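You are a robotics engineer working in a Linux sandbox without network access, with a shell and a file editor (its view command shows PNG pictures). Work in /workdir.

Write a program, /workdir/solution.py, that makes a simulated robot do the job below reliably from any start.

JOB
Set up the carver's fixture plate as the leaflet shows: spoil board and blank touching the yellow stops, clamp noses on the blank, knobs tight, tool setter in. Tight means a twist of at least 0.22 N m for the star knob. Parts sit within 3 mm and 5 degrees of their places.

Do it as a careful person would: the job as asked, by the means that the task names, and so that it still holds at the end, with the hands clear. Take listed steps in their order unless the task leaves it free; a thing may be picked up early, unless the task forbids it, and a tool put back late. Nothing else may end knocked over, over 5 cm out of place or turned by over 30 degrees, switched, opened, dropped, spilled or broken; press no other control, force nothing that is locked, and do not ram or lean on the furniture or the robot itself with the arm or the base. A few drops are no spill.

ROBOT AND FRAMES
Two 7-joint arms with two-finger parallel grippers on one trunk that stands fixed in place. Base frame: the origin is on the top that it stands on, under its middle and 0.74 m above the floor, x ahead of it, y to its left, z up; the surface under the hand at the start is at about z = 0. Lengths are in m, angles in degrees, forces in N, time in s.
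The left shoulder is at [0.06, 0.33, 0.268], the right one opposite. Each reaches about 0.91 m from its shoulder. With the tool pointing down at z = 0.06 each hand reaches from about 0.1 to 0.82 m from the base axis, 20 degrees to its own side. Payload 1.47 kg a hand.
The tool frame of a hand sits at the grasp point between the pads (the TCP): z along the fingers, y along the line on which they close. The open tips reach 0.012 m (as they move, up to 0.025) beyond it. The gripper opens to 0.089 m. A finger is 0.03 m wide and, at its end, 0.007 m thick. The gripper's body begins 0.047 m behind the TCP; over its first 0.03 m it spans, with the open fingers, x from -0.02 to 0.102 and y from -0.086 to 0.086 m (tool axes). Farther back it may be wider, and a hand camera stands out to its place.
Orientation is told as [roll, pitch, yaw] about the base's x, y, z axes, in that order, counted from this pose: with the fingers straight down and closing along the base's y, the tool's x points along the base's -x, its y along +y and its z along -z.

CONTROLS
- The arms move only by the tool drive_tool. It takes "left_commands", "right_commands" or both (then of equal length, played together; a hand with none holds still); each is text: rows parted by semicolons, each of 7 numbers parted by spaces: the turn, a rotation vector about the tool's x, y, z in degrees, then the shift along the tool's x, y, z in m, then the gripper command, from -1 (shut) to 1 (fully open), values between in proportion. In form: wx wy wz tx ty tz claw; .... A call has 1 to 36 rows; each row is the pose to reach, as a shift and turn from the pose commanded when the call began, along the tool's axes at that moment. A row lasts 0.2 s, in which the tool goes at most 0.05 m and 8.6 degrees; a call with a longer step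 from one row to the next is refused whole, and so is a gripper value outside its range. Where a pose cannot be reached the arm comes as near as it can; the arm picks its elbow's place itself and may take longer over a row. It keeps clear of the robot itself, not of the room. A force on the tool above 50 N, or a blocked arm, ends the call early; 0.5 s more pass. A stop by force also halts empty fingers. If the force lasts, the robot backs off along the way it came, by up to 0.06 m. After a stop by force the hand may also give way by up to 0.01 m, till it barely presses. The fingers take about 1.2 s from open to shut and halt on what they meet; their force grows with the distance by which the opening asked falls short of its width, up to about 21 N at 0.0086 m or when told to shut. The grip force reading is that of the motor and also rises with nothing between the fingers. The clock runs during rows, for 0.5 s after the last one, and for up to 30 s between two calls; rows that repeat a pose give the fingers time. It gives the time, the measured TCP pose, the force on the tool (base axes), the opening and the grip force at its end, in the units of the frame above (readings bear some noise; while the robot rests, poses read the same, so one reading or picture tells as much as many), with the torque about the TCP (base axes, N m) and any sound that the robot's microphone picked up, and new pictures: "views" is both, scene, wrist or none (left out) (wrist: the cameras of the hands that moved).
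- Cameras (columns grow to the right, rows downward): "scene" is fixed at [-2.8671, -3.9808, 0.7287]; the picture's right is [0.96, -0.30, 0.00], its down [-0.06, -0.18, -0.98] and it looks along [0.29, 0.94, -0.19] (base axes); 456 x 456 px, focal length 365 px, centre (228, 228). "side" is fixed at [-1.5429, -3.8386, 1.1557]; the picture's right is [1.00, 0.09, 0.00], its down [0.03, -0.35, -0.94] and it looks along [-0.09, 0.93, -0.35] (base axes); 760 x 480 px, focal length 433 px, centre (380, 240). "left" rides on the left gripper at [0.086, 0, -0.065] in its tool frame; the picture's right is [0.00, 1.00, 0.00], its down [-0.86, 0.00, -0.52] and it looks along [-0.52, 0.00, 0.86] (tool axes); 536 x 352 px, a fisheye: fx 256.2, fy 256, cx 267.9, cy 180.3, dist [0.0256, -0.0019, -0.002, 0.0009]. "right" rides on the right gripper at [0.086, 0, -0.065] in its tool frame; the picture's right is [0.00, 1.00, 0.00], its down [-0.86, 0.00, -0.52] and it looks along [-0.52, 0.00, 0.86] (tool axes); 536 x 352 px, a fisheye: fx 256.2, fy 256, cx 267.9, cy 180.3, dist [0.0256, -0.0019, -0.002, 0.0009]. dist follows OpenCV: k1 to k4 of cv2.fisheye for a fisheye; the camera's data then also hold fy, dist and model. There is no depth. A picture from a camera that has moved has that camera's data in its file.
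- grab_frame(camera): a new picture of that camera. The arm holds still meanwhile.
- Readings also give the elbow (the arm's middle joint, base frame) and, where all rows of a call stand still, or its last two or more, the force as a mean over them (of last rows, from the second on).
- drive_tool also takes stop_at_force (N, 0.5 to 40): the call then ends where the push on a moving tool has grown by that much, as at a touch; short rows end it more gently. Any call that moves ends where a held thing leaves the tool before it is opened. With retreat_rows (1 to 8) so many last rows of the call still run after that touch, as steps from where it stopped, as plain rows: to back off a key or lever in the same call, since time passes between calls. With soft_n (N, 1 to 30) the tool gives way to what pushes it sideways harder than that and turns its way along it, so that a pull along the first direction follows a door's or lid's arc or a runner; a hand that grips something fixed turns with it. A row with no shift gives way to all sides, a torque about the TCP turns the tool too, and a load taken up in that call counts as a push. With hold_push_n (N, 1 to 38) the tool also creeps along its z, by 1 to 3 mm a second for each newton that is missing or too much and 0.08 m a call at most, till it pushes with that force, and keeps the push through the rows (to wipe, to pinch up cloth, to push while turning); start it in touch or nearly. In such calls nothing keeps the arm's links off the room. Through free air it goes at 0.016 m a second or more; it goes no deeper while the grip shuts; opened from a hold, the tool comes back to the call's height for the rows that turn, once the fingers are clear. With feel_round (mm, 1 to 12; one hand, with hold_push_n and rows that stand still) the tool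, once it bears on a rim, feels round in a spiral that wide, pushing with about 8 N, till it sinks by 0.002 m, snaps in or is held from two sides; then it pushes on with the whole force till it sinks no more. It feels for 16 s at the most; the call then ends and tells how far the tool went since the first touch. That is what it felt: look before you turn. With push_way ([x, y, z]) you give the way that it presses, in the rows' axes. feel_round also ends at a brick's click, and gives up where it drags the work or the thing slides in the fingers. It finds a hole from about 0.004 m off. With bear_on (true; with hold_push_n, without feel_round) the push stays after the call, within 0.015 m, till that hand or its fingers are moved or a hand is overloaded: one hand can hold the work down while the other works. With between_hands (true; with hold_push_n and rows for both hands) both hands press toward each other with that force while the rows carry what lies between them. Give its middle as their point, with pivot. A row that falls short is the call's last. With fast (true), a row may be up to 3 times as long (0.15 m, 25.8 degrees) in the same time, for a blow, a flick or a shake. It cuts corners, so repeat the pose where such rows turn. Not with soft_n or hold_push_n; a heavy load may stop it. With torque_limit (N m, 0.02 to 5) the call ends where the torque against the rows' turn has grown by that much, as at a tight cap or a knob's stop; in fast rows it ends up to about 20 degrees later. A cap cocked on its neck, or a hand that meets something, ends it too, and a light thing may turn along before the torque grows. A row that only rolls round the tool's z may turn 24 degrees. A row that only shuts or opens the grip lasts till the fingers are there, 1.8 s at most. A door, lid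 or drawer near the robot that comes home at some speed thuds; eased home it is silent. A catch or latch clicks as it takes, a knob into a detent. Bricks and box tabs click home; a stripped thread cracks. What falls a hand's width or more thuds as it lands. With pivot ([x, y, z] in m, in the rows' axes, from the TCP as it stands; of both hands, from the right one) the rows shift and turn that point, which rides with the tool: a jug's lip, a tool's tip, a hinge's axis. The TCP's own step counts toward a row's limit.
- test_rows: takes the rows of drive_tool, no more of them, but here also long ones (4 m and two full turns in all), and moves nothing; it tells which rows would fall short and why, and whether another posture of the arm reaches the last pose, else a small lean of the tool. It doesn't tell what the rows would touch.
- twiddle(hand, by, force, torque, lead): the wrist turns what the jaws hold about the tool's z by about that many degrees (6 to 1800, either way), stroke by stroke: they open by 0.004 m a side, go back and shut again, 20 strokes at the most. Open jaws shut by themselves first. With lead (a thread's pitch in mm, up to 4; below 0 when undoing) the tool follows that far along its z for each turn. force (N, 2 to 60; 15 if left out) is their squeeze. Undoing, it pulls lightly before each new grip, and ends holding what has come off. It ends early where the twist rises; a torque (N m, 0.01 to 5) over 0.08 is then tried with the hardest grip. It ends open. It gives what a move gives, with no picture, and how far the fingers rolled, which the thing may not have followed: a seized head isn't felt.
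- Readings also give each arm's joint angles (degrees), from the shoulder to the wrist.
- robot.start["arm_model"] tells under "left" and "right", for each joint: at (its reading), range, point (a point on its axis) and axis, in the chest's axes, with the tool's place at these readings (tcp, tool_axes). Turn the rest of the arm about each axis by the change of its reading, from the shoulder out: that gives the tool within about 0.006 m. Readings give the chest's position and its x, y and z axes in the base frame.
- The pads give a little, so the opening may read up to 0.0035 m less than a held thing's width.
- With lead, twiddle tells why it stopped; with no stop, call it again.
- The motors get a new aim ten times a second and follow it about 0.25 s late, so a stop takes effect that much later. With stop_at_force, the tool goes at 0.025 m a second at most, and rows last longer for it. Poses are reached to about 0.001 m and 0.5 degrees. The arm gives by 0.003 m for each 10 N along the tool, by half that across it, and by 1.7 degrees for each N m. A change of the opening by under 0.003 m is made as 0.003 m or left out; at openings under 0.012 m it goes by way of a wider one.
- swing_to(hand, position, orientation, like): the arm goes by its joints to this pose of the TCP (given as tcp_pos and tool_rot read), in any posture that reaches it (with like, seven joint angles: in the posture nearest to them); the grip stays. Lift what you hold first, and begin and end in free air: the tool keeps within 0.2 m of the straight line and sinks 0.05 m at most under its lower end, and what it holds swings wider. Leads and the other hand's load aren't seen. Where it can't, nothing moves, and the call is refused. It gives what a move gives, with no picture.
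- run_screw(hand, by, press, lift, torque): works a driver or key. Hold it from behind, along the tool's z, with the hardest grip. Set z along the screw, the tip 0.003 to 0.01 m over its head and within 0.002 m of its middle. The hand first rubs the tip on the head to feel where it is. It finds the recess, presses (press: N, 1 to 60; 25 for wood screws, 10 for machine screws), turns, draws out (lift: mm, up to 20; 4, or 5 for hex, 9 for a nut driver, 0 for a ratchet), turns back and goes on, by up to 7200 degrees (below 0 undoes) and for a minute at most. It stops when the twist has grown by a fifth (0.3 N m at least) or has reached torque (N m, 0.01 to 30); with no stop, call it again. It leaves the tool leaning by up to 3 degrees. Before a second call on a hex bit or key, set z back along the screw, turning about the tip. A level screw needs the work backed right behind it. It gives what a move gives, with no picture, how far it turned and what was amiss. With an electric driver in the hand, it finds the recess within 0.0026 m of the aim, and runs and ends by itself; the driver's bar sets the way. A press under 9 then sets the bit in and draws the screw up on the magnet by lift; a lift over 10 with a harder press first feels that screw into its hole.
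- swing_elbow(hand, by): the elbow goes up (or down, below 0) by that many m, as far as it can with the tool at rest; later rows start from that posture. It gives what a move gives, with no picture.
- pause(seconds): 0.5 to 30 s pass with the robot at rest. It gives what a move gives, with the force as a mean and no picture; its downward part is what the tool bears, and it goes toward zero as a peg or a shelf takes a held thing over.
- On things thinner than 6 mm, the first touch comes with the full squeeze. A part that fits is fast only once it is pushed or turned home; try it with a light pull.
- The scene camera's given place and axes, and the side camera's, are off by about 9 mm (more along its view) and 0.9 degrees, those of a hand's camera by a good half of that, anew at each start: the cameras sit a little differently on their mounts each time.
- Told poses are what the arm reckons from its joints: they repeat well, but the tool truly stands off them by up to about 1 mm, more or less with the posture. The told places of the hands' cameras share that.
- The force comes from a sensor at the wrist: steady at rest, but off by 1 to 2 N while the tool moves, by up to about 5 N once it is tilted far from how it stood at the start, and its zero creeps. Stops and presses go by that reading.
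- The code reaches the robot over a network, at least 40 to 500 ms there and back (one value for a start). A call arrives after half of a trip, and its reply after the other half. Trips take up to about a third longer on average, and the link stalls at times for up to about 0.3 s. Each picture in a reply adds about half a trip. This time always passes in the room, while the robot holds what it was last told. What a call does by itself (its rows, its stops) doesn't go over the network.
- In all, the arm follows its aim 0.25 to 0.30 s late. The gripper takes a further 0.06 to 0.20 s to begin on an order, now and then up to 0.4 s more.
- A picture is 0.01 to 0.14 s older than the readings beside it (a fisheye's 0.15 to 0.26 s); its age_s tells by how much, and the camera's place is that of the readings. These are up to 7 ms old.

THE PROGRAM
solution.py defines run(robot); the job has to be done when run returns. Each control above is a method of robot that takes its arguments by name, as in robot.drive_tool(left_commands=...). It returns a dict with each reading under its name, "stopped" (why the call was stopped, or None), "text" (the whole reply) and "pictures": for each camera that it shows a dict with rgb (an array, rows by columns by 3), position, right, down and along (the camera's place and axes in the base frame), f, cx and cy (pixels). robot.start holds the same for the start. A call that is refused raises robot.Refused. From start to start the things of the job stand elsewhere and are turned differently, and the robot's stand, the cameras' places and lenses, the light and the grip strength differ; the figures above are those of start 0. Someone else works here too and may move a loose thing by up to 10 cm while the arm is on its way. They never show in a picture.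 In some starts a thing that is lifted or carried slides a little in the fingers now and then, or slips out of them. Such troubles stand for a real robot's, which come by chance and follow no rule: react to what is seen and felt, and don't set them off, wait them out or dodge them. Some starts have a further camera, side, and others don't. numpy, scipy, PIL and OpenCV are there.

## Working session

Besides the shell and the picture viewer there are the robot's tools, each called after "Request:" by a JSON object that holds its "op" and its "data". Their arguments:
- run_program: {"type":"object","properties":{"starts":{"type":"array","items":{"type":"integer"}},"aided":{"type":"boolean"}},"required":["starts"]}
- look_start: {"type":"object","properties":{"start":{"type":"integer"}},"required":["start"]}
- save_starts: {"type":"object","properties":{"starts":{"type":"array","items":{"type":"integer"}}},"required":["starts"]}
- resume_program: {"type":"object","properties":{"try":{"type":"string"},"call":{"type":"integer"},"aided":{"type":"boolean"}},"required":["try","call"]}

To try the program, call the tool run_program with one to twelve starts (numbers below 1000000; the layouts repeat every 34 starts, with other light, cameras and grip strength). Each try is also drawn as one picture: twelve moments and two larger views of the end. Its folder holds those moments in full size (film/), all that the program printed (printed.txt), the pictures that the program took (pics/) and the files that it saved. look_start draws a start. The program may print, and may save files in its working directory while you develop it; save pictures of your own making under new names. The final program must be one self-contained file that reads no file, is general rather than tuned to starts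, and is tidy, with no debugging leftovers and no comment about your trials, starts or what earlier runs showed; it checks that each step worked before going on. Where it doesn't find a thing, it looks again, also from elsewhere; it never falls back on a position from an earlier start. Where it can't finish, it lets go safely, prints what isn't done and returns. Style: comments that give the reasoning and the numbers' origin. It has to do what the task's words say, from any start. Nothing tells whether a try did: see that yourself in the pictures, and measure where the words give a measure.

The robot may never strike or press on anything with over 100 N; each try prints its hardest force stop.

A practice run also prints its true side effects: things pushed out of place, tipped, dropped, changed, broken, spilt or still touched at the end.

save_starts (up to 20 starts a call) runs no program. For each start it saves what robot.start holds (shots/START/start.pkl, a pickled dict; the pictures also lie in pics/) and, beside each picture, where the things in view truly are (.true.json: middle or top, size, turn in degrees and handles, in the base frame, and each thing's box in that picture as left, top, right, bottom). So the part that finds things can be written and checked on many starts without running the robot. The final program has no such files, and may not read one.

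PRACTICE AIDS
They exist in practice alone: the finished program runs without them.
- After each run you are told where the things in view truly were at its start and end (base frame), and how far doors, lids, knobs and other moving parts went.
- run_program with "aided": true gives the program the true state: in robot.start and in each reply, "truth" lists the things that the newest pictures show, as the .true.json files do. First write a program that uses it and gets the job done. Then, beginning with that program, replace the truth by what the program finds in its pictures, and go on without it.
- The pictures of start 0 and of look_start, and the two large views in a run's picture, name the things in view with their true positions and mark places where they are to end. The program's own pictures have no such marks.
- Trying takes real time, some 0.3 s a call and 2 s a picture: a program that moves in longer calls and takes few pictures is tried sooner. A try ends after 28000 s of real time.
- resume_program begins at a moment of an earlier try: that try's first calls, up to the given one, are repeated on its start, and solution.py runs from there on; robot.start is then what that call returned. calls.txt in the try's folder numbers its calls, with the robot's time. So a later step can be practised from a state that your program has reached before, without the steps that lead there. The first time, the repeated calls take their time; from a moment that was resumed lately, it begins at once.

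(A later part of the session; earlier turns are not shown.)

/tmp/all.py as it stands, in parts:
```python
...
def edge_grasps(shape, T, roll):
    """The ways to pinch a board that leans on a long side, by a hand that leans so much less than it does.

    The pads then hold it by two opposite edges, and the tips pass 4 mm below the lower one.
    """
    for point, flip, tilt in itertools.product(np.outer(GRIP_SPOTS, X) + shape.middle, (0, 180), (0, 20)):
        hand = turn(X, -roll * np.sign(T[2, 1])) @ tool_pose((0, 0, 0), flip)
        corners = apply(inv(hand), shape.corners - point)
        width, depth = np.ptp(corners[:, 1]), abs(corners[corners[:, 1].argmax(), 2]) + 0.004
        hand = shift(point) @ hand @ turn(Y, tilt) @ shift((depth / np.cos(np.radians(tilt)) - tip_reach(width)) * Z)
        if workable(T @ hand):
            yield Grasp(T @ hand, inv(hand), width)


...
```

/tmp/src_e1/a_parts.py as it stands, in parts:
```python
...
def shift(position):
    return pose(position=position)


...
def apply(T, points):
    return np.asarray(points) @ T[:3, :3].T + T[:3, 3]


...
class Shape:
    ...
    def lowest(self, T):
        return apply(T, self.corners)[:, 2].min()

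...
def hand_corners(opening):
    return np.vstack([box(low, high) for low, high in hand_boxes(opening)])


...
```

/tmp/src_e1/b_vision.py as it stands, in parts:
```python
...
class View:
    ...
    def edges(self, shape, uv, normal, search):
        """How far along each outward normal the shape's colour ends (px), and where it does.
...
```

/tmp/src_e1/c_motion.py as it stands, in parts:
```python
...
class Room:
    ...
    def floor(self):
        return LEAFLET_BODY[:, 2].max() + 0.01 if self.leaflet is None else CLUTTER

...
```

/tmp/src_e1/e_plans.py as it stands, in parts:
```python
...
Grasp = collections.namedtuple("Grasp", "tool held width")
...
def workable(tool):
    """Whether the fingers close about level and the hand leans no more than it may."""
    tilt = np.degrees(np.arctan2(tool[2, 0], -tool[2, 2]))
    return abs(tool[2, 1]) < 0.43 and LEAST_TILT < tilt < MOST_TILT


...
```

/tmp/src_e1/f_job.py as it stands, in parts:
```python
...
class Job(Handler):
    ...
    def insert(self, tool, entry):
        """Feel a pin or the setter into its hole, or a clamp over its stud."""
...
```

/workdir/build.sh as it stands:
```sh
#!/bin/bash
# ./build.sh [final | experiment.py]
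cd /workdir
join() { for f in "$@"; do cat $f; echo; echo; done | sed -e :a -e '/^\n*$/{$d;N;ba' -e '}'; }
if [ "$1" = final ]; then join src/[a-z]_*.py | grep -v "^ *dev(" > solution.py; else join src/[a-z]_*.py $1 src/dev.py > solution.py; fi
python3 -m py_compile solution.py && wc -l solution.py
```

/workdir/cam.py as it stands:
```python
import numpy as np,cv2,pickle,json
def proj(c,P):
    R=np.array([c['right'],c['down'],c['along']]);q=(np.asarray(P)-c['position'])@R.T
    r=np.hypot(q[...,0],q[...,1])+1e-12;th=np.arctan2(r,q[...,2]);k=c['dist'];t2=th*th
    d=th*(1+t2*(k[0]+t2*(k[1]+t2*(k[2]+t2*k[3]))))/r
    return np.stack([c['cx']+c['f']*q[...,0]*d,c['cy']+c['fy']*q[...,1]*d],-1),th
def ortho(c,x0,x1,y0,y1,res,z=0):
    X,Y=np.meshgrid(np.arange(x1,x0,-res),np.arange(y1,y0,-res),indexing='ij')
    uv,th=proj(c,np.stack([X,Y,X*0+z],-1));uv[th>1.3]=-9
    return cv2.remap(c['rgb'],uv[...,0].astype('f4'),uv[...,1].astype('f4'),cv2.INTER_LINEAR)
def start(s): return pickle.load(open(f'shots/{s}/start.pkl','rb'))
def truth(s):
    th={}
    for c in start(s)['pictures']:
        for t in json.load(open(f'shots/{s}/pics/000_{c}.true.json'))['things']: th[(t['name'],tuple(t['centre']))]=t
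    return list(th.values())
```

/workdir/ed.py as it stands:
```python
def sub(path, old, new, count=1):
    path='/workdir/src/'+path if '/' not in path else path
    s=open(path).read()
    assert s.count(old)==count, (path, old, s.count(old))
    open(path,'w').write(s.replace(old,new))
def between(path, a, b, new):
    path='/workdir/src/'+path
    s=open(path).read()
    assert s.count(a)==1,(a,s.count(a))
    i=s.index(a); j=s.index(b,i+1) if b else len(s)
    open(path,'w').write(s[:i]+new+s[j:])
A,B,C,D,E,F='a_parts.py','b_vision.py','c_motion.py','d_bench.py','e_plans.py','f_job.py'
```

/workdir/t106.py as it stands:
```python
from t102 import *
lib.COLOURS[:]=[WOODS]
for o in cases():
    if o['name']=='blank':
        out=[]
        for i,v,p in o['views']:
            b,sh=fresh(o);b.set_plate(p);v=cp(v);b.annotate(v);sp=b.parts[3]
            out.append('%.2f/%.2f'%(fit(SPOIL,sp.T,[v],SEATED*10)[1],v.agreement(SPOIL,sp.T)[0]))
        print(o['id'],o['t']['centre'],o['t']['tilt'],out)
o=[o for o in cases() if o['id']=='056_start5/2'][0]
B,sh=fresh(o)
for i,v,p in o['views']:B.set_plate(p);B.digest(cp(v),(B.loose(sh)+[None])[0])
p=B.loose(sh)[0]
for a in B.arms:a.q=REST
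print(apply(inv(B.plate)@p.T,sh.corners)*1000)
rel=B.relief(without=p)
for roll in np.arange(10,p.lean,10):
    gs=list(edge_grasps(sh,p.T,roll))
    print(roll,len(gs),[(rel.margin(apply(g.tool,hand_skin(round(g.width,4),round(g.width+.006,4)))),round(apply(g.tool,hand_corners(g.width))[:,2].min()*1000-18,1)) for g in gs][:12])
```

```bash
cd /workdir && cat src/c_motion.py
```

```text
# --------------------------------------------------------------------------------------- moving

# Apart from the leaflet, the highest thing is a knob set on its stud's tip, at 0.086 m.
CLUTTER = 0.09
HOVER = CLUTTER + 0.015
# A part is first lifted this far straight up, which frees a pin from its hole.
LIFT_OFF = 0.015
# Air to leave round the arm's links, which settle up to 0.01 m off the planned posture, and round
# the hand and the robot's own parts, whose places are known better. On its way it takes more.
AIR, CLOSE_AIR, WAY_AIR = 0.016, 0.006, 0.028
# How much of that air may be gone once the arm has settled.
SETTLING = 0.0055
# swing_to wants this much more than drive_tool toward the mast and the other arm.
SWING_AIR = 0.01
# The robot's own guard zones have their margin built in; rows may still land 1 mm off.
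GUARD_AIR = 0.002
# Joint travel left unused: elbow and wrist never pass through straight, where the arm's way is
# hard to foresee, and near the last joint's limit drive_tool would swing the elbow out instead.
JOINT_RESERVE = np.radians([(8, 8), (8, 8), (8, 8), (35, 6), (6, 6), (103, 35), (22, 22)])
# With the upper arm twisted further than this (radians), swing_to often finds no way on.
PLAIN_TWIST = 1.5
# An idle arm waits folded high over its own shoulder, where the other can pass under it.
REST = np.radians([0, -30, 0, 70, 0, 125, 0])
# A joint's weight in the length of a way: the first ones move the most.
JOINT_WEIGHTS = np.array([1, 1, 0.8, 0.8, 0.5, 0.5, 0.3])
# The right arm's links as balls, sized from the other hand's pictures; the left is its mirror image.
# Each is (joint that carries it, x, y, z from the shoulder with all joints at zero, radius).
LINK_BALLS = np.array([
    (0, 0, 0, 0, 0.066), (1, 0, 0.073, 0, 0.062), (1, 0, 0.073, 0.06, 0.06), (1, 0, 0.071, 0.113, 0.06),
    (1, 0, 0, 0.13, 0.057), (2, 0, 0, 0.19, 0.056), (2, 0.005, 0.012, 0.255, 0.057), (2, 0.052, 0.035, 0.293, 0.057),
    (3, 0.052, -0.02, 0.293, 0.056), (3, 0.052, -0.075, 0.293, 0.059), (3, 0.014, -0.075, 0.335, 0.058),
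    (3, -0.025, -0.063, 0.375, 0.058), (3, -0.025, 0, 0.385, 0.056), (3, -0.025, 0, 0.44, 0.056),
    (4, -0.025, 0, 0.49, 0.055), (4, -0.025, -0.035, 0.54, 0.048), (4, -0.025, -0.054, 0.59, 0.047),
    (4, -0.025, -0.048, 0.637, 0.052), (5, -0.025, 0.016, 0.636, 0.054), (5, -0.065, 0, 0.636, 0.052),
    (6, -0.101, 0, 0.64, 0.056), (6, -0.101, 0, 0.707, 0.052)])


def hand_balls(opening):
    """The gripper and its camera as (x, y, z, radius) in the tool frame."""
    w, tip = opening / 2, tip_reach(opening)
    pairs = [(0, w + 0.005, tip - 0.014, 0.019), (0, w + 0.012, tip - 0.046, 0.022),
             (0, min(w + 0.022, 0.06), tip - 0.08, 0.03), (0.003, 0.028, -0.075, 0.037), (0, 0.022, -0.122, 0.045)]
    single = [(-0.04, 0, -0.1, 0.03), (0.058, 0, -0.107, 0.026), (0.092, 0, -0.081, 0.029)]
    return np.array(pairs + [(x, -y, z, r) for x, y, z, r in pairs] + single)


def ball_gap(points, balls):
    """How far each point lies outside the nearest of some balls."""
    return (cdist(points.reshape(-1, 3), balls[:, :3]) - balls[:, 3]).min(1).reshape(points.shape[:-1])


def apply_each(poses, points):
    return (poses[..., :3, :3] @ points[..., None])[..., 0] + poses[..., :3, 3]


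def carry(tools, points):
    """Points of the tool frame in the base frame, for each of many tool poses."""
    return points @ tools[:, :3, :3].transpose(0, 2, 1) + tools[:, None, :3, 3]


class Room:
    """What the arms keep clear of. The bench stands in a corner, with walls left and ahead.

    Until they are seen, the walls count as close and the leaflet as standing anywhere.
    """

    def __init__(self):
        self.left, self.front = 0.48, 0.66
        self.leaflet = None

    @property
    def floor(self):
        return LEAFLET_BODY[:, 2].max() + 0.01 if self.leaflet is None else CLUTTER

    def gap(self, points):
        # The bench is 1.2 m wide; on the next one, nothing tall stands within 0.22 m of it.
        gaps = [self.left - points[..., 1], self.front - points[..., 0], points[..., 1] - self.left + 1.42]
        if self.leaflet is not None:
            local = apply(inv(self.leaflet), points)
            gaps.append((local @ LEAFLET_FACES[:, :3].T + LEAFLET_FACES[:, 3]).max(-1))
        return np.min(gaps, 0)


class Chain:
    """An arm's kinematics, for many postures (radians) at once."""

    def __init__(self, start, side):
        model = start["arm_model"][side]
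        chest = pose(Rotation.from_matrix(np.transpose(start["chest axes"])).as_matrix(), start["chest position"])
        self.told = np.radians(model["at"])
        self.limits = np.radians(model["range"]) + JOINT_RESERVE * (1, -1)
        self.points = apply(chest, model["point"])
        self.axes = unit(np.array(model["axis"]) @ chest[:3, :3].T)
        self.tool = chest @ pose(Rotation.from_matrix(np.transpose(model["tool_axes"])).as_matrix(), model["tcp"])
        self.shoulder = self.points[0]
        self.column = COLUMN + (*self.shoulder[:2], 0, 0)
        self.handed = np.sign(self.axes[0, 2])
        self.carriers = LINK_BALLS[:, 0].astype(int)
        upright = self.shoulder + LINK_BALLS[:, 1:4] * (1, self.handed, 1)
        self.middles = apply_each(inv(self.moves(np.zeros((1, 7)))[0, self.carriers]), upright)

    def moves(self, q):
        """How each link has moved from the posture for which the model was told."""
        K = np.cross(np.eye(3), self.axes[:, None])
        change = (q - self.told)[..., None, None]
        moves = np.tile(np.eye(4), (len(q), 7, 1, 1))
        moves[..., :3, :3] += np.sin(change) * K + (1 - np.cos(change)) * (K @ K)
        moves[..., :3, 3] = self.points - apply_each(moves, self.points)
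        for joint in range(1, 7):
            moves[:, joint] = moves[:, joint - 1] @ moves[:, joint]
        return moves

    def forward(self, q):
        """The tool poses, and a point on and the direction of each joint's axis."""
        moves = self.moves(q)
        points = apply_each(moves, self.points)
        return moves[:, 6] @ self.tool, points, apply_each(moves, self.points + self.axes) - points

    def solve(self, targets, q):
        """The postures nearest to q that reach the targets, as drive_tool picks them, and which do."""
        q, todo = q.copy(), np.arange(len(q))
        for _ in range(25):
            tools, points, axes = self.forward(q[todo])
            turns = Rotation.from_matrix(targets[todo, :3, :3] @ tools[:, :3, :3].transpose(0, 2, 1)).as_rotvec()
            error = np.hstack([targets[todo, :3, 3] - tools[:, :3, 3], 0.3 * turns])
            J = np.concatenate([np.cross(axes, tools[:, None, :3, 3] - points), 0.3 * axes], 2)
            step = (J @ np.linalg.solve(J.transpose(0, 2, 1) @ J + 2e-4 * np.eye(6), error[..., None]))[..., 0]
            q[todo] += step / np.maximum(1, abs(step).max(1, keepdims=True) / 0.35)
            todo = todo[abs(error).max(1) > 2e-4]
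            if not len(todo):
                break
        return q, ~np.isin(np.arange(len(q)), todo)

    def postures(self, targets):
        """All postures for each target, with the number of the target that each one reaches.

        With the last joint given, the wrist's place is known; that fixes the elbow's bend, and the
        rest follows in closed form, twice for the wrist and twice again for the shoulder.
        """
        def about(axis, angles):
            return Rotation.from_rotvec(np.outer(angles, axis)).as_matrix()

        def seen_from(R, v):
            return (v[..., None, :] @ R)[:, 0]

        (tool,), (points,), _ = self.forward(np.zeros((1, 7)))
        upper, fore, hand = np.diff([points[1], points[3], points[5], tool[:3, 3]], axis=0)
        choices = itertools.product(range(len(targets)), np.linspace(*self.limits[6], 42)[1:-1], (1, -1))
        which, q7, branch = np.array(list(choices)).T
        which, twist = which.astype(int), self.handed * Z
        R6 = targets[which, :3, :3] @ tool[:3, :3].T @ about(twist, -q7)
        wrist = targets[which, :3, 3] - R6 @ hand - self.shoulder
        bend = ((wrist ** 2).sum(1) - upper @ upper - fore @ fore) / (2 * norm(upper) * norm(fore))
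        q4 = np.radians(angle(upper, fore)) + np.arccos(np.clip(bend, -1, 1))
        in4, in6 = seen_from(about(Y, q4), upper) + fore, seen_from(R6, wrist)
        lean = in4[:, 2] / np.hypot(in6[:, 0], in6[:, 2])
        q6 = np.arctan2(-in6[:, 0], in6[:, 2]) + branch * np.arccos(np.clip(lean, -1, 1))
        R5 = R6 @ about(Y, -q6)
        in5 = seen_from(R5, wrist) * np.sign(in4[:, :1])
        q5 = self.handed * np.arctan2(-in5[:, 1], in5[:, 0])
        R3 = R5 @ about(twist, -q5) @ about(Y, -q4)
        q1, q3 = self.handed * np.arctan2([R3[:, 1, 2], R3[:, 2, 1]], [R3[:, 0, 2], -R3[:, 2, 0]])
        q = np.c_[q1, np.arccos(np.clip(R3[:, 2, 2], -1, 1)), q3, q4, q5, q6, q7]
        q = np.vstack([q, q * (1, -1, 1, 1, 1, 1, 1) + (np.pi, 0, np.pi, 0, 0, 0, 0)])
        q = (q + np.pi) % (2 * np.pi) - np.pi
        keep = np.tile((abs(bend) < 1) & (abs(lean) < 1), 2) & self.allows(q)
        return q[keep], np.tile(which, 2)[keep]

    def guard_gap(self, points):
        """How far points lie outside the zone round this arm's column that the robot keeps its hands out of.

        By test_rows it is 0.068 m in radius, and set forward by 17 mm at the foot and 7 mm higher up.
        """
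        x, y, z = np.moveaxis(points - self.shoulder * (1, 1, 0), -1, 0)
        return np.hypot(x - np.where(z < 0.095, 0.017, 0.007), y) - 0.068 + np.maximum(z - 0.19, 0)

    def allows(self, q):
        """Within the joints' limits, and not wound so far that the hand must have passed behind the shoulder."""
        return ((q > self.limits[:, 0]) & (q < self.limits[:, 1])).all(1) & (abs(q[:, 0] + q[:, 2]) < np.pi)

    def balls(self, q, hand):
        """The tool poses, and the middles and radii of the links' balls followed by the hand's."""
        moves = self.moves(q)
        tools = moves[:, 6] @ self.tool
        middles = np.concatenate([apply_each(moves[:, self.carriers], self.middles), carry(tools, hand[:, :3])], 1)
        return tools, middles, np.r_[LINK_BALLS[:, 4], hand[:, 3]]


class Arm:
    """One arm with its hand and camera.

    load: the held part's corners in the tool frame; slant: how far the hand has to back out before it can rise.
    """

    def __init__(self, robot, side, room):
        self.robot, self.side, self.room = robot, side, room
        self.chain = Chain(robot.start, side)
        self.other = None
        self.mount, self.plate = CAMERA_MOUNT, None
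        self.tint = bench_tint(np.asarray(robot.start["pictures"][side]["rgb"]))
        self.aim, self.load, self.slant = FULL_OPENING, NO_LOAD, 0
        self.tried, self.shunned = self.chain.told, []
        self.trail = collections.deque(maxlen=12)
        self.dice = np.random.default_rng(0)
        self.read(robot.start)

    def read(self, reply):
        rotation = Rotation.from_euler("xyz", reply[self.side + "_tool_rot"], degrees=True).as_matrix()
        self.T = pose(rotation, reply[self.side + "_tcp_pos"]) @ TOOL_DOWN
        self.q = np.radians(reply[self.side + "_joint angles"])
        self.opening = reply[self.side + "_opening"]
        self.force = np.array(reply[self.side + "_force"])
        self.reply = reply

    def call(self, control, **arguments):
        """Use one of the robot's controls; tells why it was stopped, if it was."""
        try:
            self.read(getattr(self.robot, control)(**arguments))
        except self.robot.Refused as refusal:
            raise Trouble(f"{control} was refused: {refusal}") from None
        return self.reply["stopped"]

    def rows(self, poses):
        """Rows count from the measured pose, so the servo's steady error cancels out."""
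        steps = [inv(self.T) @ T for T in poses]
        rows = [(*Rotation.from_matrix(step[:3, :3]).as_rotvec(degrees=True), *step[:3, 3],
                 2 * self.aim / FULL_OPENING - 1) for step in steps]
        return {self.side + "_commands": "; ".join(" ".join(f"{value:.5f}" for value in row) for row in rows)}

    def foreseen(self, poses):
        """The postures in which drive_tool would go through poses, beginning with the present one."""
        return np.vstack(list(itertools.accumulate(poses, lambda q, T: self.chain.solve(T[None], q)[0],
                                                   initial=self.q[None])))

    def can_drive(self, poses):
        """Whether the robot finds that it can reach poses, and the arm would stay clear of the room in them."""
        air = self.clearance(self.foreseen(poses), self.opening, self.load, self.other.q, aloft=False)
        return air.min() > AIR - SETTLING and "fall short" not in self.robot.test_rows(**self.rows(poses))["text"]

    def drive(self, poses, views="none", **options):
        """Go through poses, one a row."""
        for first in range(0, len(poses), 36):
            stopped = self.call("drive_tool", **self.rows(poses[first:first + 36]), views=views, **options)
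            if stopped:
                return stopped
        return None

    def move(self, target, step=0.04, start=None, **options):
        """Go straight to a pose; start: where the line begins, if the tool stands a little off it."""
        return self.drive(line(self.T if start is None else start, target, step), **options)

    def feel(self, step):
        """Take a small step and tell the force on the tool once it rests.

        The pose's error is left alone: making up for it reverses joints, which jolts the tips by 2 mm.
        """
        self.drive([shift(step) @ self.T] * 4)
        return np.array(self.reply.get(self.side + "_mean force", self.force))

    def set_opening(self, opening):
        self.aim = float(np.clip(opening, 0, FULL_OPENING))
        self.drive([self.T] * 2)

    def picture(self):
        """Two still rows first, because a picture is up to 0.26 s older than the readings."""
        self.drive([self.T] * 2, views="wrist")
        if self.side not in self.reply["pictures"]:
            self.call("grab_frame", camera=self.side)
        return self.view()

    def view(self):
        view = View(self.reply["pictures"][self.side], self.side, self.T, self.mount, self.tint)
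        view.clear &= ~view.cover([apply(self.T, box(*size)) for size in hand_boxes(self.opening)[:9]], 2)
        return view

    def clearance(self, q, opening, load, other_q, aloft=True):
        """The least air round the arm in each posture; aloft: also under the hand and its load."""
        hand = hand_balls(opening)
        if len(load):
            # Five balls along the load's longest extent.
            middle = load.mean(0)
            along = np.linalg.svd(load - middle, full_matrices=False)[2][0]
            reach = (load - middle) @ along
            girth = norm(load - middle - np.outer(reach, along), axis=1).max()
            spots = middle + np.outer(np.linspace(-1, 1, 5) * max(abs(reach).max() - girth / 2, 0), along)
            hand = np.vstack([hand, np.c_[spots, np.full(5, girth)]])
        tools, middles, radii = self.chain.balls(q, hand)
        _, theirs, their_radii = self.other.chain.balls(other_q[None], hand_balls(FULL_OPENING))
        robot = np.vstack([MAST, self.other.chain.column, np.c_[theirs[0], their_radii]])
        # Links can meet only if three or more joints lie between them.
        carriers = np.r_[self.chain.carriers, np.full(len(hand), 7)]
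        near, far = np.nonzero(carriers[:, None] + 3 <= carriers)
        apart = [ball_gap(middles, robot) - radii - SWING_AIR * aloft,
                 (ball_gap(middles, self.chain.column) - radii)[:, carriers > 2],
                 norm(middles[:, near] - middles[:, far], axis=2) - radii[near] - radii[far]]
        shell = carry(tools, np.vstack([hand_shell(round(opening, 2)), load]))
        gaps = [gap + AIR - CLOSE_AIR for gap in (*apart, self.room.gap(shell))]
        gaps += [arm.chain.guard_gap(shell[:, :len(shell[0]) - len(load)]) + AIR - GUARD_AIR
                 for arm in (self, self.other)]
        gaps += [(self.room.gap(middles) - radii)[:, (carriers > 0) & (carriers < 7)],
                 (middles[..., 2] - radii - self.room.floor + WAY_AIR)[:, (carriers > 1) & (carriers < 6)]]
        if aloft:
            gaps.append(shell[..., 2] - self.room.floor + WAY_AIR)
        return np.min([gap.reshape(len(q), -1).min(1) for gap in gaps], 0)

    def reach(self, tools, opening, load=NO_LOAD, slant=0):
        """For each tool pose, the best posture to come straight down on it from, and its cost.

        The cost is infinite where there is none. The other arm is taken to be at rest.
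        slant: the length of a last stretch that runs along the fingers instead.
        """
        stages = [np.array(tools)]
        if slant:
            stages += [shift(LIFT_OFF * Z) @ stages[0] @ shift(-back * Z) for back in (0, slant)]
        lifts = np.maximum(HOVER - carry(stages[-1], np.vstack([hand_corners(opening), load]))[..., 2].min(1), 0)
        for _ in range(2):
            stages.append(stages[-1].copy())
            stages[-1][:, 2, 3] += lifts / 2
        best, costs = np.zeros((len(tools), 7)), np.full(len(tools), np.inf)
        q, which = self.chain.postures(stages[0])
        # Prefer a plain posture near the present one, not stretched, with the last joint well in range.
        cost = (0.12 * norm((q - self.q) * JOINT_WEIGHTS, axis=1) + 0.25 * abs(q[:, 2]) + 0.25 * abs(q[:, 4])
                + 0.4 * ramp(abs(q[:, 6]), 2.0, 2.7) + 0.5 * ramp(q[:, 3], 0.9, 0.5) + (abs(q[:, 2]) > PLAIN_TWIST))
        # Each target's postures are tried from the cheapest on, four at a time.
        order = np.lexsort((cost, which))
        rank = np.arange(len(q)) - np.searchsorted(which[order], which[order])
        for batch in range(12):
            trying = order[(rank // 4 == batch) & (cost[order] < costs[which[order]])]
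            posture, air = q[trying], np.full(len(trying), np.inf)
            for stage in stages:
                if len(trying):
                    posture, reached = self.chain.solve(stage[which[trying]], posture)
                    air = np.minimum(air, self.clearance(posture, opening, load, REST, aloft=stage is stages[-1]))
                    keep = reached & self.chain.allows(posture) & (air > AIR)
                    trying, posture, air = trying[keep], posture[keep], air[keep]
            # A posture in which things went wrong costs more, and is given up after the third time.
            mishaps = ramp(cdist(posture, np.reshape(self.shunned, (-1, 7))), 0.5, 0.2).sum(1)
            totals = cost[trying] + 0.6 * ramp(air, WAY_AIR, AIR) + np.where(mishaps < 2.5, mishaps, np.inf)
            for n, above, total in zip(which[trying], posture, totals):
                if total < costs[n]:
                    best[n], costs[n] = above, total
        return best, costs

    def route(self, goal):
        """Postures that lead to the goal by straight joint moves, from a lazily checked road map."""
        def air(q):
            return self.clearance(q, self.opening, self.load, self.other.q)

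        def tilt(q):
            return np.degrees(np.arccos(np.clip(-self.chain.forward(q)[0][:, 2, 2], -1, 1)))

        def free(q):
            """Near the ends, which may be tight, less air has to do."""
            needed = (at_ends - 0.003 + 0.025 * cdist(q * JOINT_WEIGHTS, nodes[:2] * JOINT_WEIGHTS)).min(1)
            return (air(q) > np.minimum(needed, WAY_AIR)) & (tilt(q) < most_tilt) & (abs(q[:, 2]) < most_twist)

        nodes, verdicts = np.array([self.q, goal]), {}
        # swing_to keeps to the posture asked for only while the tool points more or less down.
        at_ends, most_tilt = air(nodes), max(45, tilt(nodes).max() + 5)
        most_twist = max(PLAIN_TWIST, *abs(nodes[:, 2])) + 0.3
        for spread in (None, 0, 0.25, 0.5, 0.9, 0.5):
            if spread is not None:
                q = np.linspace(self.q, goal, 7).repeat(8, 0) + self.dice.normal(0, spread, (56, 7))
                raised = self.chain.forward(q)[0]
                raised[:, 2, 3] += np.tile(np.linspace(0.02, 0.23, 8), 7)
                raised[:, :3, :3] = Rotation.from_rotvec(np.cross(Z, raised[:, :3, 2])).as_matrix() @ raised[:, :3, :3]
                # Out of an awkward posture, the way it came is the likeliest way.
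                q = np.vstack([self.chain.solve(raised, q)[0], *(self.trail if spread == 0.25 else ())])
                nodes = np.vstack([nodes, q[self.chain.allows(q) & free(q)]])
            # Every further leg costs a halt; a length of zero means that there is no leg.
            lengths = cdist(nodes * JOINT_WEIGHTS, nodes * JOINT_WEIGHTS) + 0.3
            for _ in range(2 * len(nodes)):
                for leg in [leg for leg, fine in verdicts.items() if not fine]:
                    lengths[leg] = 0
                before = dijkstra(lengths, indices=0, return_predecessors=True)[1]
                way = [1]
                while way[0] > 0:
                    way.insert(0, before[way[0]])
                if way[0] < 0:
                    break
                for a, b in zip(way, way[1:]):
                    if (a, b) not in verdicts:
                        steps = 3 + int(norm((nodes[a] - nodes[b]) * JOINT_WEIGHTS) / 0.04)
                        verdicts[a, b] = free(np.linspace(nodes[a], nodes[b], steps)).all()
                if all(verdicts[leg] for leg in zip(way, way[1:])):
                    return nodes[way[1:]]
        raise Trouble(f"the {self.side} arm finds no free way")

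    def rise(self):
        """Go straight up until the hand and its load are above everything on the bench.

        If it came in aslant, or the robot's guard holds it down, it first backs out the way the fingers point.
        """
        first, self.slant = self.slant, 0
        for back in (first, 0.008, 0.016, 0.016):
            corners = np.vstack([hand_corners(self.opening), self.load])
            if apply(self.T, corners)[:, 2].min() > HOVER - 0.008:
                return None
            start = self.T @ shift(-back * Z)
            top = shift(max(HOVER - apply(start, corners)[:, 2].min(), 0) * Z) @ start
            stopped = self.drive(line(self.T, start, 0.02) * bool(back) + line(start, top, 0.025))
            if stopped:
                return stopped
        return "it cannot rise"

    def off(self, q):
        """How far the arm stands off a posture, from the elbow on: a plumb upper arm may turn on the spot."""
        here, there = self.chain.balls(np.array([self.q, q]), hand_balls(self.opening))[1]
        return norm(here - there, axis=1)[np.flatnonzero(self.chain.carriers > 1)[0]:].max()

    def legs(self, start, end):
        """swing_to moves all joints evenly unless the tool strays 0.2 m or sinks 0.05 m; such legs are halved."""
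        path = self.chain.forward(np.linspace(start, end, 15))[0][:, :3, 3]
        if (norm(path - np.linspace(path[0], path[-1], 15), axis=1).max() < 0.15
                and path[:, 2].min() > path[[0, -1], 2].min() - 0.03):
            return [end]
        return self.legs(start, (start + end) / 2) + self.legs((start + end) / 2, end)

    def swing(self, q):
        self.trail.append(self.q)
        tools = self.chain.forward(np.linspace(self.q, q, 15))[0]
        angles = Rotation.from_matrix((tools[-1] @ TOOL_DOWN)[:3, :3]).as_euler("xyz", degrees=True)
        try:
            return self.call("swing_to", hand=self.side, position=tools[-1, :3, 3].tolist(),
                             orientation=angles.tolist(), like=np.degrees(q).tolist())
        except Trouble:
            # drive_tool can follow the same way, if the postures that it will pick are free too.
            rows = [T for a, b in zip(tools, tools[1:]) for T in line(a, b, 0.03)]
            postures = self.foreseen(rows)
            air = self.clearance(postures, self.opening, self.load, self.other.q)
            if air.min() < min(air[0] - 0.003, AIR) or not self.chain.allows(postures[-1:]):
                raise
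            return self.drive(rows)

    def travel(self, goal):
        """Go to a posture above the bench's clutter; the way is planned anew if a leg ends off its posture."""
        self.tried = goal
        stopped = self.rise()
        for _ in range(4 * (not stopped and abs(goal - self.q).max() > 0.01)):
            for q in [q for leg in itertools.pairwise([self.q, *self.route(goal)]) for q in self.legs(*leg)]:
                stopped = self.swing(q)
                if stopped or self.off(q) > 0.025 or abs(self.q - q).max() > 0.3:
                    break
            if stopped or self.off(goal) < 0.025:
                break
        if stopped:
            raise Trouble(f"the {self.side} arm was stopped on its way: {stopped}")
        if norm((self.chain.forward(goal[None])[0][0] - self.T)[:3, 3]) > 0.02:
            raise Trouble(f"the {self.side} arm does not get there")

    def retire(self):
        if abs(self.q - REST).max() > 0.15:
            self.travel(REST)


def line(start, end, step):
    """Poses from start to end, at most step and 7 degrees apart."""
    count = int(max(norm(end[:3, 3] - start[:3, 3]) / step, np.degrees(norm(rotation_between(start, end))) / 7)) + 1
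    return [blend(start, end, (n + 1) / count) for n in range(count)]


class Relief:
    """The heights of things on the bench on a 1 mm grid, widened by each of several margins."""
    CORNER = np.array([-0.15, -0.85])
    MARGINS = (1, 2, 3, 5, 8, 12)

    def __init__(self, bodies):
        # Heights are stored in half millimetres.
        self.height = np.zeros((1700, 1000), np.uint8)
        for corners in sorted(bodies, key=lambda corners: corners[:, 2].max()):
            rim = cv2.convexHull(np.round((corners[:, :2] - self.CORNER) * 8000).astype(np.int32))
            cv2.fillConvexPoly(self.height, rim, min(round(corners[:, 2].max() * 2000), 255), shift=3)
        self.widened = np.stack([cv2.dilate(self.height, disc(margin)) for margin in self.MARGINS], 2)

    def cells(self, points):
        cells = np.clip(np.round((points[..., :2] - self.CORNER) * 1000).astype(int), 0, (999, 1699))
        return cells[..., 1], cells[..., 0]

    def margin(self, points):
        """The widest margin (m) with which points can come straight down to where they are."""
        points = points[points[:, 2] < CLUTTER + 0.005]
        fits = (self.widened[self.cells(points)] / 2000 + 0.0008 < points[:, 2:]).all(0)
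        return max(np.compress(fits, self.MARGINS), default=0) / 1000
```

```bash
cd /workdir && export OMP_NUM_THREADS=1 && cat > e_a.py <<'EOF'
import sys; sys.path.insert(0,'/workdir')
from ed import *
sub(E,'''    The pads then hold it by two opposite edges, and the tips pass 4 mm below the lower one.
''','''    The pads then hold it by two opposite edges. The tips pass 4 mm below the lower one, but stay 3 mm over the floor.
''')
sub(E,'''        if workable(T @ hand):
            yield Grasp(T @ hand, inv(hand), width)
''','''        lowest = apply(T @ hand, hand_corners(width + 0.01))[:, 2].min()
        tool = shift(max(shape.lowest(T) + 0.003 - lowest, 0) * Z) @ T @ hand
        if workable(tool):
            yield Grasp(tool, inv(tool) @ T, width)
''')
EOF
python3 e_a.py && ./build.sh && time python3 t106.py; cat lib.py | head -30
```

```text
2560 solution.py
055_start3/2 [0.323, 0.016, 0.044] 16 ['0.69/1.00', '0.54/0.94', '0.61/0.77', '0.60/1.00', '0.64/1.00', '0.61/1.00', '0.60/1.00']
056_start11/1 [0.272, 0.199, 0.046] 7 ['0.67/0.68', '0.69/0.68', '0.68/0.97']
056_start15/1 [0.343, 0.396, 0.021] 7 ['0.14/0.81', '0.43/0.78', '0.21/0.82', '0.22/0.86']
056_start15/2 [0.329, 0.189, 0.042] 13 ['0.61/1.00', '0.59/0.84', '0.72/1.00', '0.69/1.00', '0.59/1.00', '0.70/1.00']
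056_start15/3 [0.325, 0.197, 0.037] 0 ['0.75/0.99', '0.31/0.89', '0.66/0.83', '0.66/0.94', '0.30/1.00', '0.74/1.00', '0.67/0.98']
056_start17/3 [0.38, 0.001, 0.032] 12 ['0.20/1.00', '0.26/1.00', '0.51/0.66']
056_start17/4 [0.332, -0.056, 0.045] 9 ['0.58/0.92', '0.74/0.90', '0.47/1.00']
056_start2/3 [0.317, 0.253, 0.043] 15 ['0.56/0.80', '0.47/0.98', '0.64/0.98']
056_start2/4 [0.326, 0.196, 0.037] 180 ['0.66/1.00', '0.76/0.95', '0.24/0.76', '0.68/1.00', '0.58/1.00', '0.79/1.00', '0.73/1.00']
056_start3/3 [0.328, 0.043, 0.043] 168 ['0.56/0.95', '0.56/0.93', '0.50/1.00']
056_start3/4 [0.329, -0.008, 0.037] 180 ['0.52/0.97', '0.43/0.97', '0.72/0.94', '0.40/0.77', '0.74/1.00', '0.75/1.00', '0.64/0.88']
056_start3/5 [0.29, 0.202, 0.018] 159 ['0.17/0.46', '0.17/0.98']
[[ 44.5495 -83.9394  42.4782]
 [ 36.672  -83.7455  48.635 ]
 [ 10.0759 -83.3412  -1.649 ]
 [  2.1983 -83.1473   4.5079]
 [ 48.4839  96.0165  41.8441]
 [ 40.6064  96.2104  48.001 ]
 [ 14.0102  96.6147  -2.2831]
 [  6.1327  96.8086   3.8738]]
10.0 0 []
20.0 0 []
30.0 28 [(0.0, np.float64(0.7)), (0.0, np.float64(0.8)), (0.0, np.float64(0.7)), (0.0, np.float64(0.8)), (0.0, np.float64(0.7)), (0.0, np.float64(0.8)), (0.0, np.float64(0.7)), (0.0, np.float64(0.8)), (0.0, np.float64(0.7)), (0.0, np.float64(0.8)), (0.0, np.float64(0.7)), (0.0, np.float64(0.8))]
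40.0 28 [(0.0, np.float64(-0.0)), (0.0, np.float64(0.1)), (0.0, np.float64(-0.0)), (0.0, np.float64(0.1)), (0.0, np.float64(-0.0)), (0.0, np.float64(0.1)), (0.0, np.float64(-0.0)), (0.0, np.float64(0.1)), (0.0, np.float64(-0.0)), (0.0, np.float64(0.1)), (0.0, np.float64(-0.0)), (0.0, np.float64(0.1))]
50.0 28 [(0.0, np.float64(-0.1)), (0.0, np.float64(-0.5)), (0.0, np.float64(-0.1)), (0.0, np.float64(-0.5)), (0.0, np.float64(-0.0)), (0.0, np.float64(-0.5)), (0.0, np.float64(-0.0)), (0.0, np.float64(-0.5)), (0.0, np.float64(-0.2)), (0.0, np.float64(-0.5)), (0.0, np.float64(-0.2)), (0.0, np.float64(-0.5))]
import glob,pickle,time,sys,os
SRC=os.environ.get('SRC','/workdir/src')
exec(compile('\n'.join(open(f).read() for f in sorted(glob.glob(SRC+'/[a-z]_*.py'))),'/tmp/all.py','exec'))
open('/tmp/all.py','w').write('\n'.join(open(f).read() for f in sorted(glob.glob(SRC+'/[a-z]_*.py'))))
np.set_printoptions(precision=4,suppress=True,linewidth=170)
def load(run):
    log=pickle.load(open(glob.glob(f'/workdir/runs/{run}/log.pkl')[0],'rb'))
    for _,_,r in log:
        if isinstance(r,dict):
            for p in r['pictures'].values(): p['rgb']=cv2.imdecode(np.frombuffer(p['rgb'],np.uint8),1)
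    return log
class Fake:
    """kinematic stand-in: moves as told, no pictures"""
    class Refused(Exception):pass
    def __init__(s,start): s.start=start
NAMES={'yellow stop':STOP,'red heel post':POST,'blue strap clamp':CLAMP,'spoil board':SPOIL,'thick carving blank':BLANK,'green tool setter':SETTER,'star knob':KNOB,'drilled post block':BLOCK}
def bench_of(log):
    """Bench calibrated from a log's first pictures; returns it and the index after calibration"""
    b=Bench(Fake(log[0][2]));b.overviews=[a.view() for a in b.arms];b.plate=find_plate(b.overviews)
    pics=[(i,next(iter(r['pictures']))) for i,(n,kw,r) in enumerate(log) if i and isinstance(r,dict) and r['pictures']]
    while b.plate is None:
        b.overviews.append(view_at(b,log,pics.pop(0)[0]));b.plate=find_plate(b.overviews[-1:])
    b.measure_room();b.rms=[]
    for k in range(2):
        vs=[view_at(b,log,pics.pop(0)[0]) for _ in range(4)];a=b.arm
        a.mount,a.plate,e=calibrate(vs,b.plate);b.set_plate(a.plate);b.rms.append(e)
        for v in b.overviews+vs:
            if v.side==a.side:v.set_mount(a.mount)
        b.overviews+=vs
    b.measure_room()
real	0m12.012s
user	0m11.610s
sys	0m0.370s
```

```bash
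cd /workdir && export OMP_NUM_THREADS=1 && cat > e_a.py <<'EOF'
import sys; sys.path.insert(0,'/workdir')
from ed import *
sub(E,'''The tips pass 4 mm below the lower one, but stay 3 mm over the floor.''','''The tips pass 4 mm below the lower one, but stay
    4.5 mm above the board's foot, whose height is known to about 2 mm.''')
sub(E,'shape.lowest(T) + 0.003 - lowest','shape.lowest(T) + 0.0045 - lowest')
EOF
python3 e_a.py && sed -i 's/^for o in cases():/for o in []:/' t106.py && time python3 t106.py | cut -c1-250; time python3 t99.py boards | tail -30
```

```text
[[ 44.5495 -83.9394  42.4782]
 [ 36.672  -83.7455  48.635 ]
 [ 10.0759 -83.3412  -1.649 ]
 [  2.1983 -83.1473   4.5079]
 [ 48.4839  96.0165  41.8441]
 [ 40.6064  96.2104  48.001 ]
 [ 14.0102  96.6147  -2.2831]
 [  6.1327  96.8086   3.8738]]
10.0 0 []
20.0 0 []
30.0 28 [(0.0, np.float64(2.2)), (0.0, np.float64(2.3)), (0.0, np.float64(2.2)), (0.0, np.float64(2.3)), (0.0, np.float64(2.2)), (0.0, np.float64(2.3)), (0.0, np.float64(2.2)), (0.0, np.float64(2.3)), (0.0, np.float64(2.2)), (0.0, np.float64(2.3)), (
40.0 28 [(0.0, np.float64(1.5)), (0.0, np.float64(1.6)), (0.0, np.float64(1.5)), (0.0, np.float64(1.6)), (0.0, np.float64(1.5)), (0.0, np.float64(1.6)), (0.0, np.float64(1.5)), (0.0, np.float64(1.6)), (np.float64(0.005), np.float64(1.5)), (np.float64
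50.0 28 [(0.0, np.float64(0.9)), (0.0, np.float64(1.0)), (0.0, np.float64(0.9)), (0.0, np.float64(1.0)), (0.0, np.float64(0.9)), (0.0, np.float64(1.0)), (0.0, np.float64(0.9)), (0.0, np.float64(1.0)), (np.float64(0.003), np.float64(0.9)), (np.float64
[(('blank', 'direct'), 97), (('blank', 'lay by'), 14), (('spoil board', 'direct'), 59), (('spoil board', 'lay by'), 30)]
real	0m8.650s
user	0m8.268s
sys	0m0.153s

real	1m19.205s
user	1m15.768s
sys	0m3.089s
```

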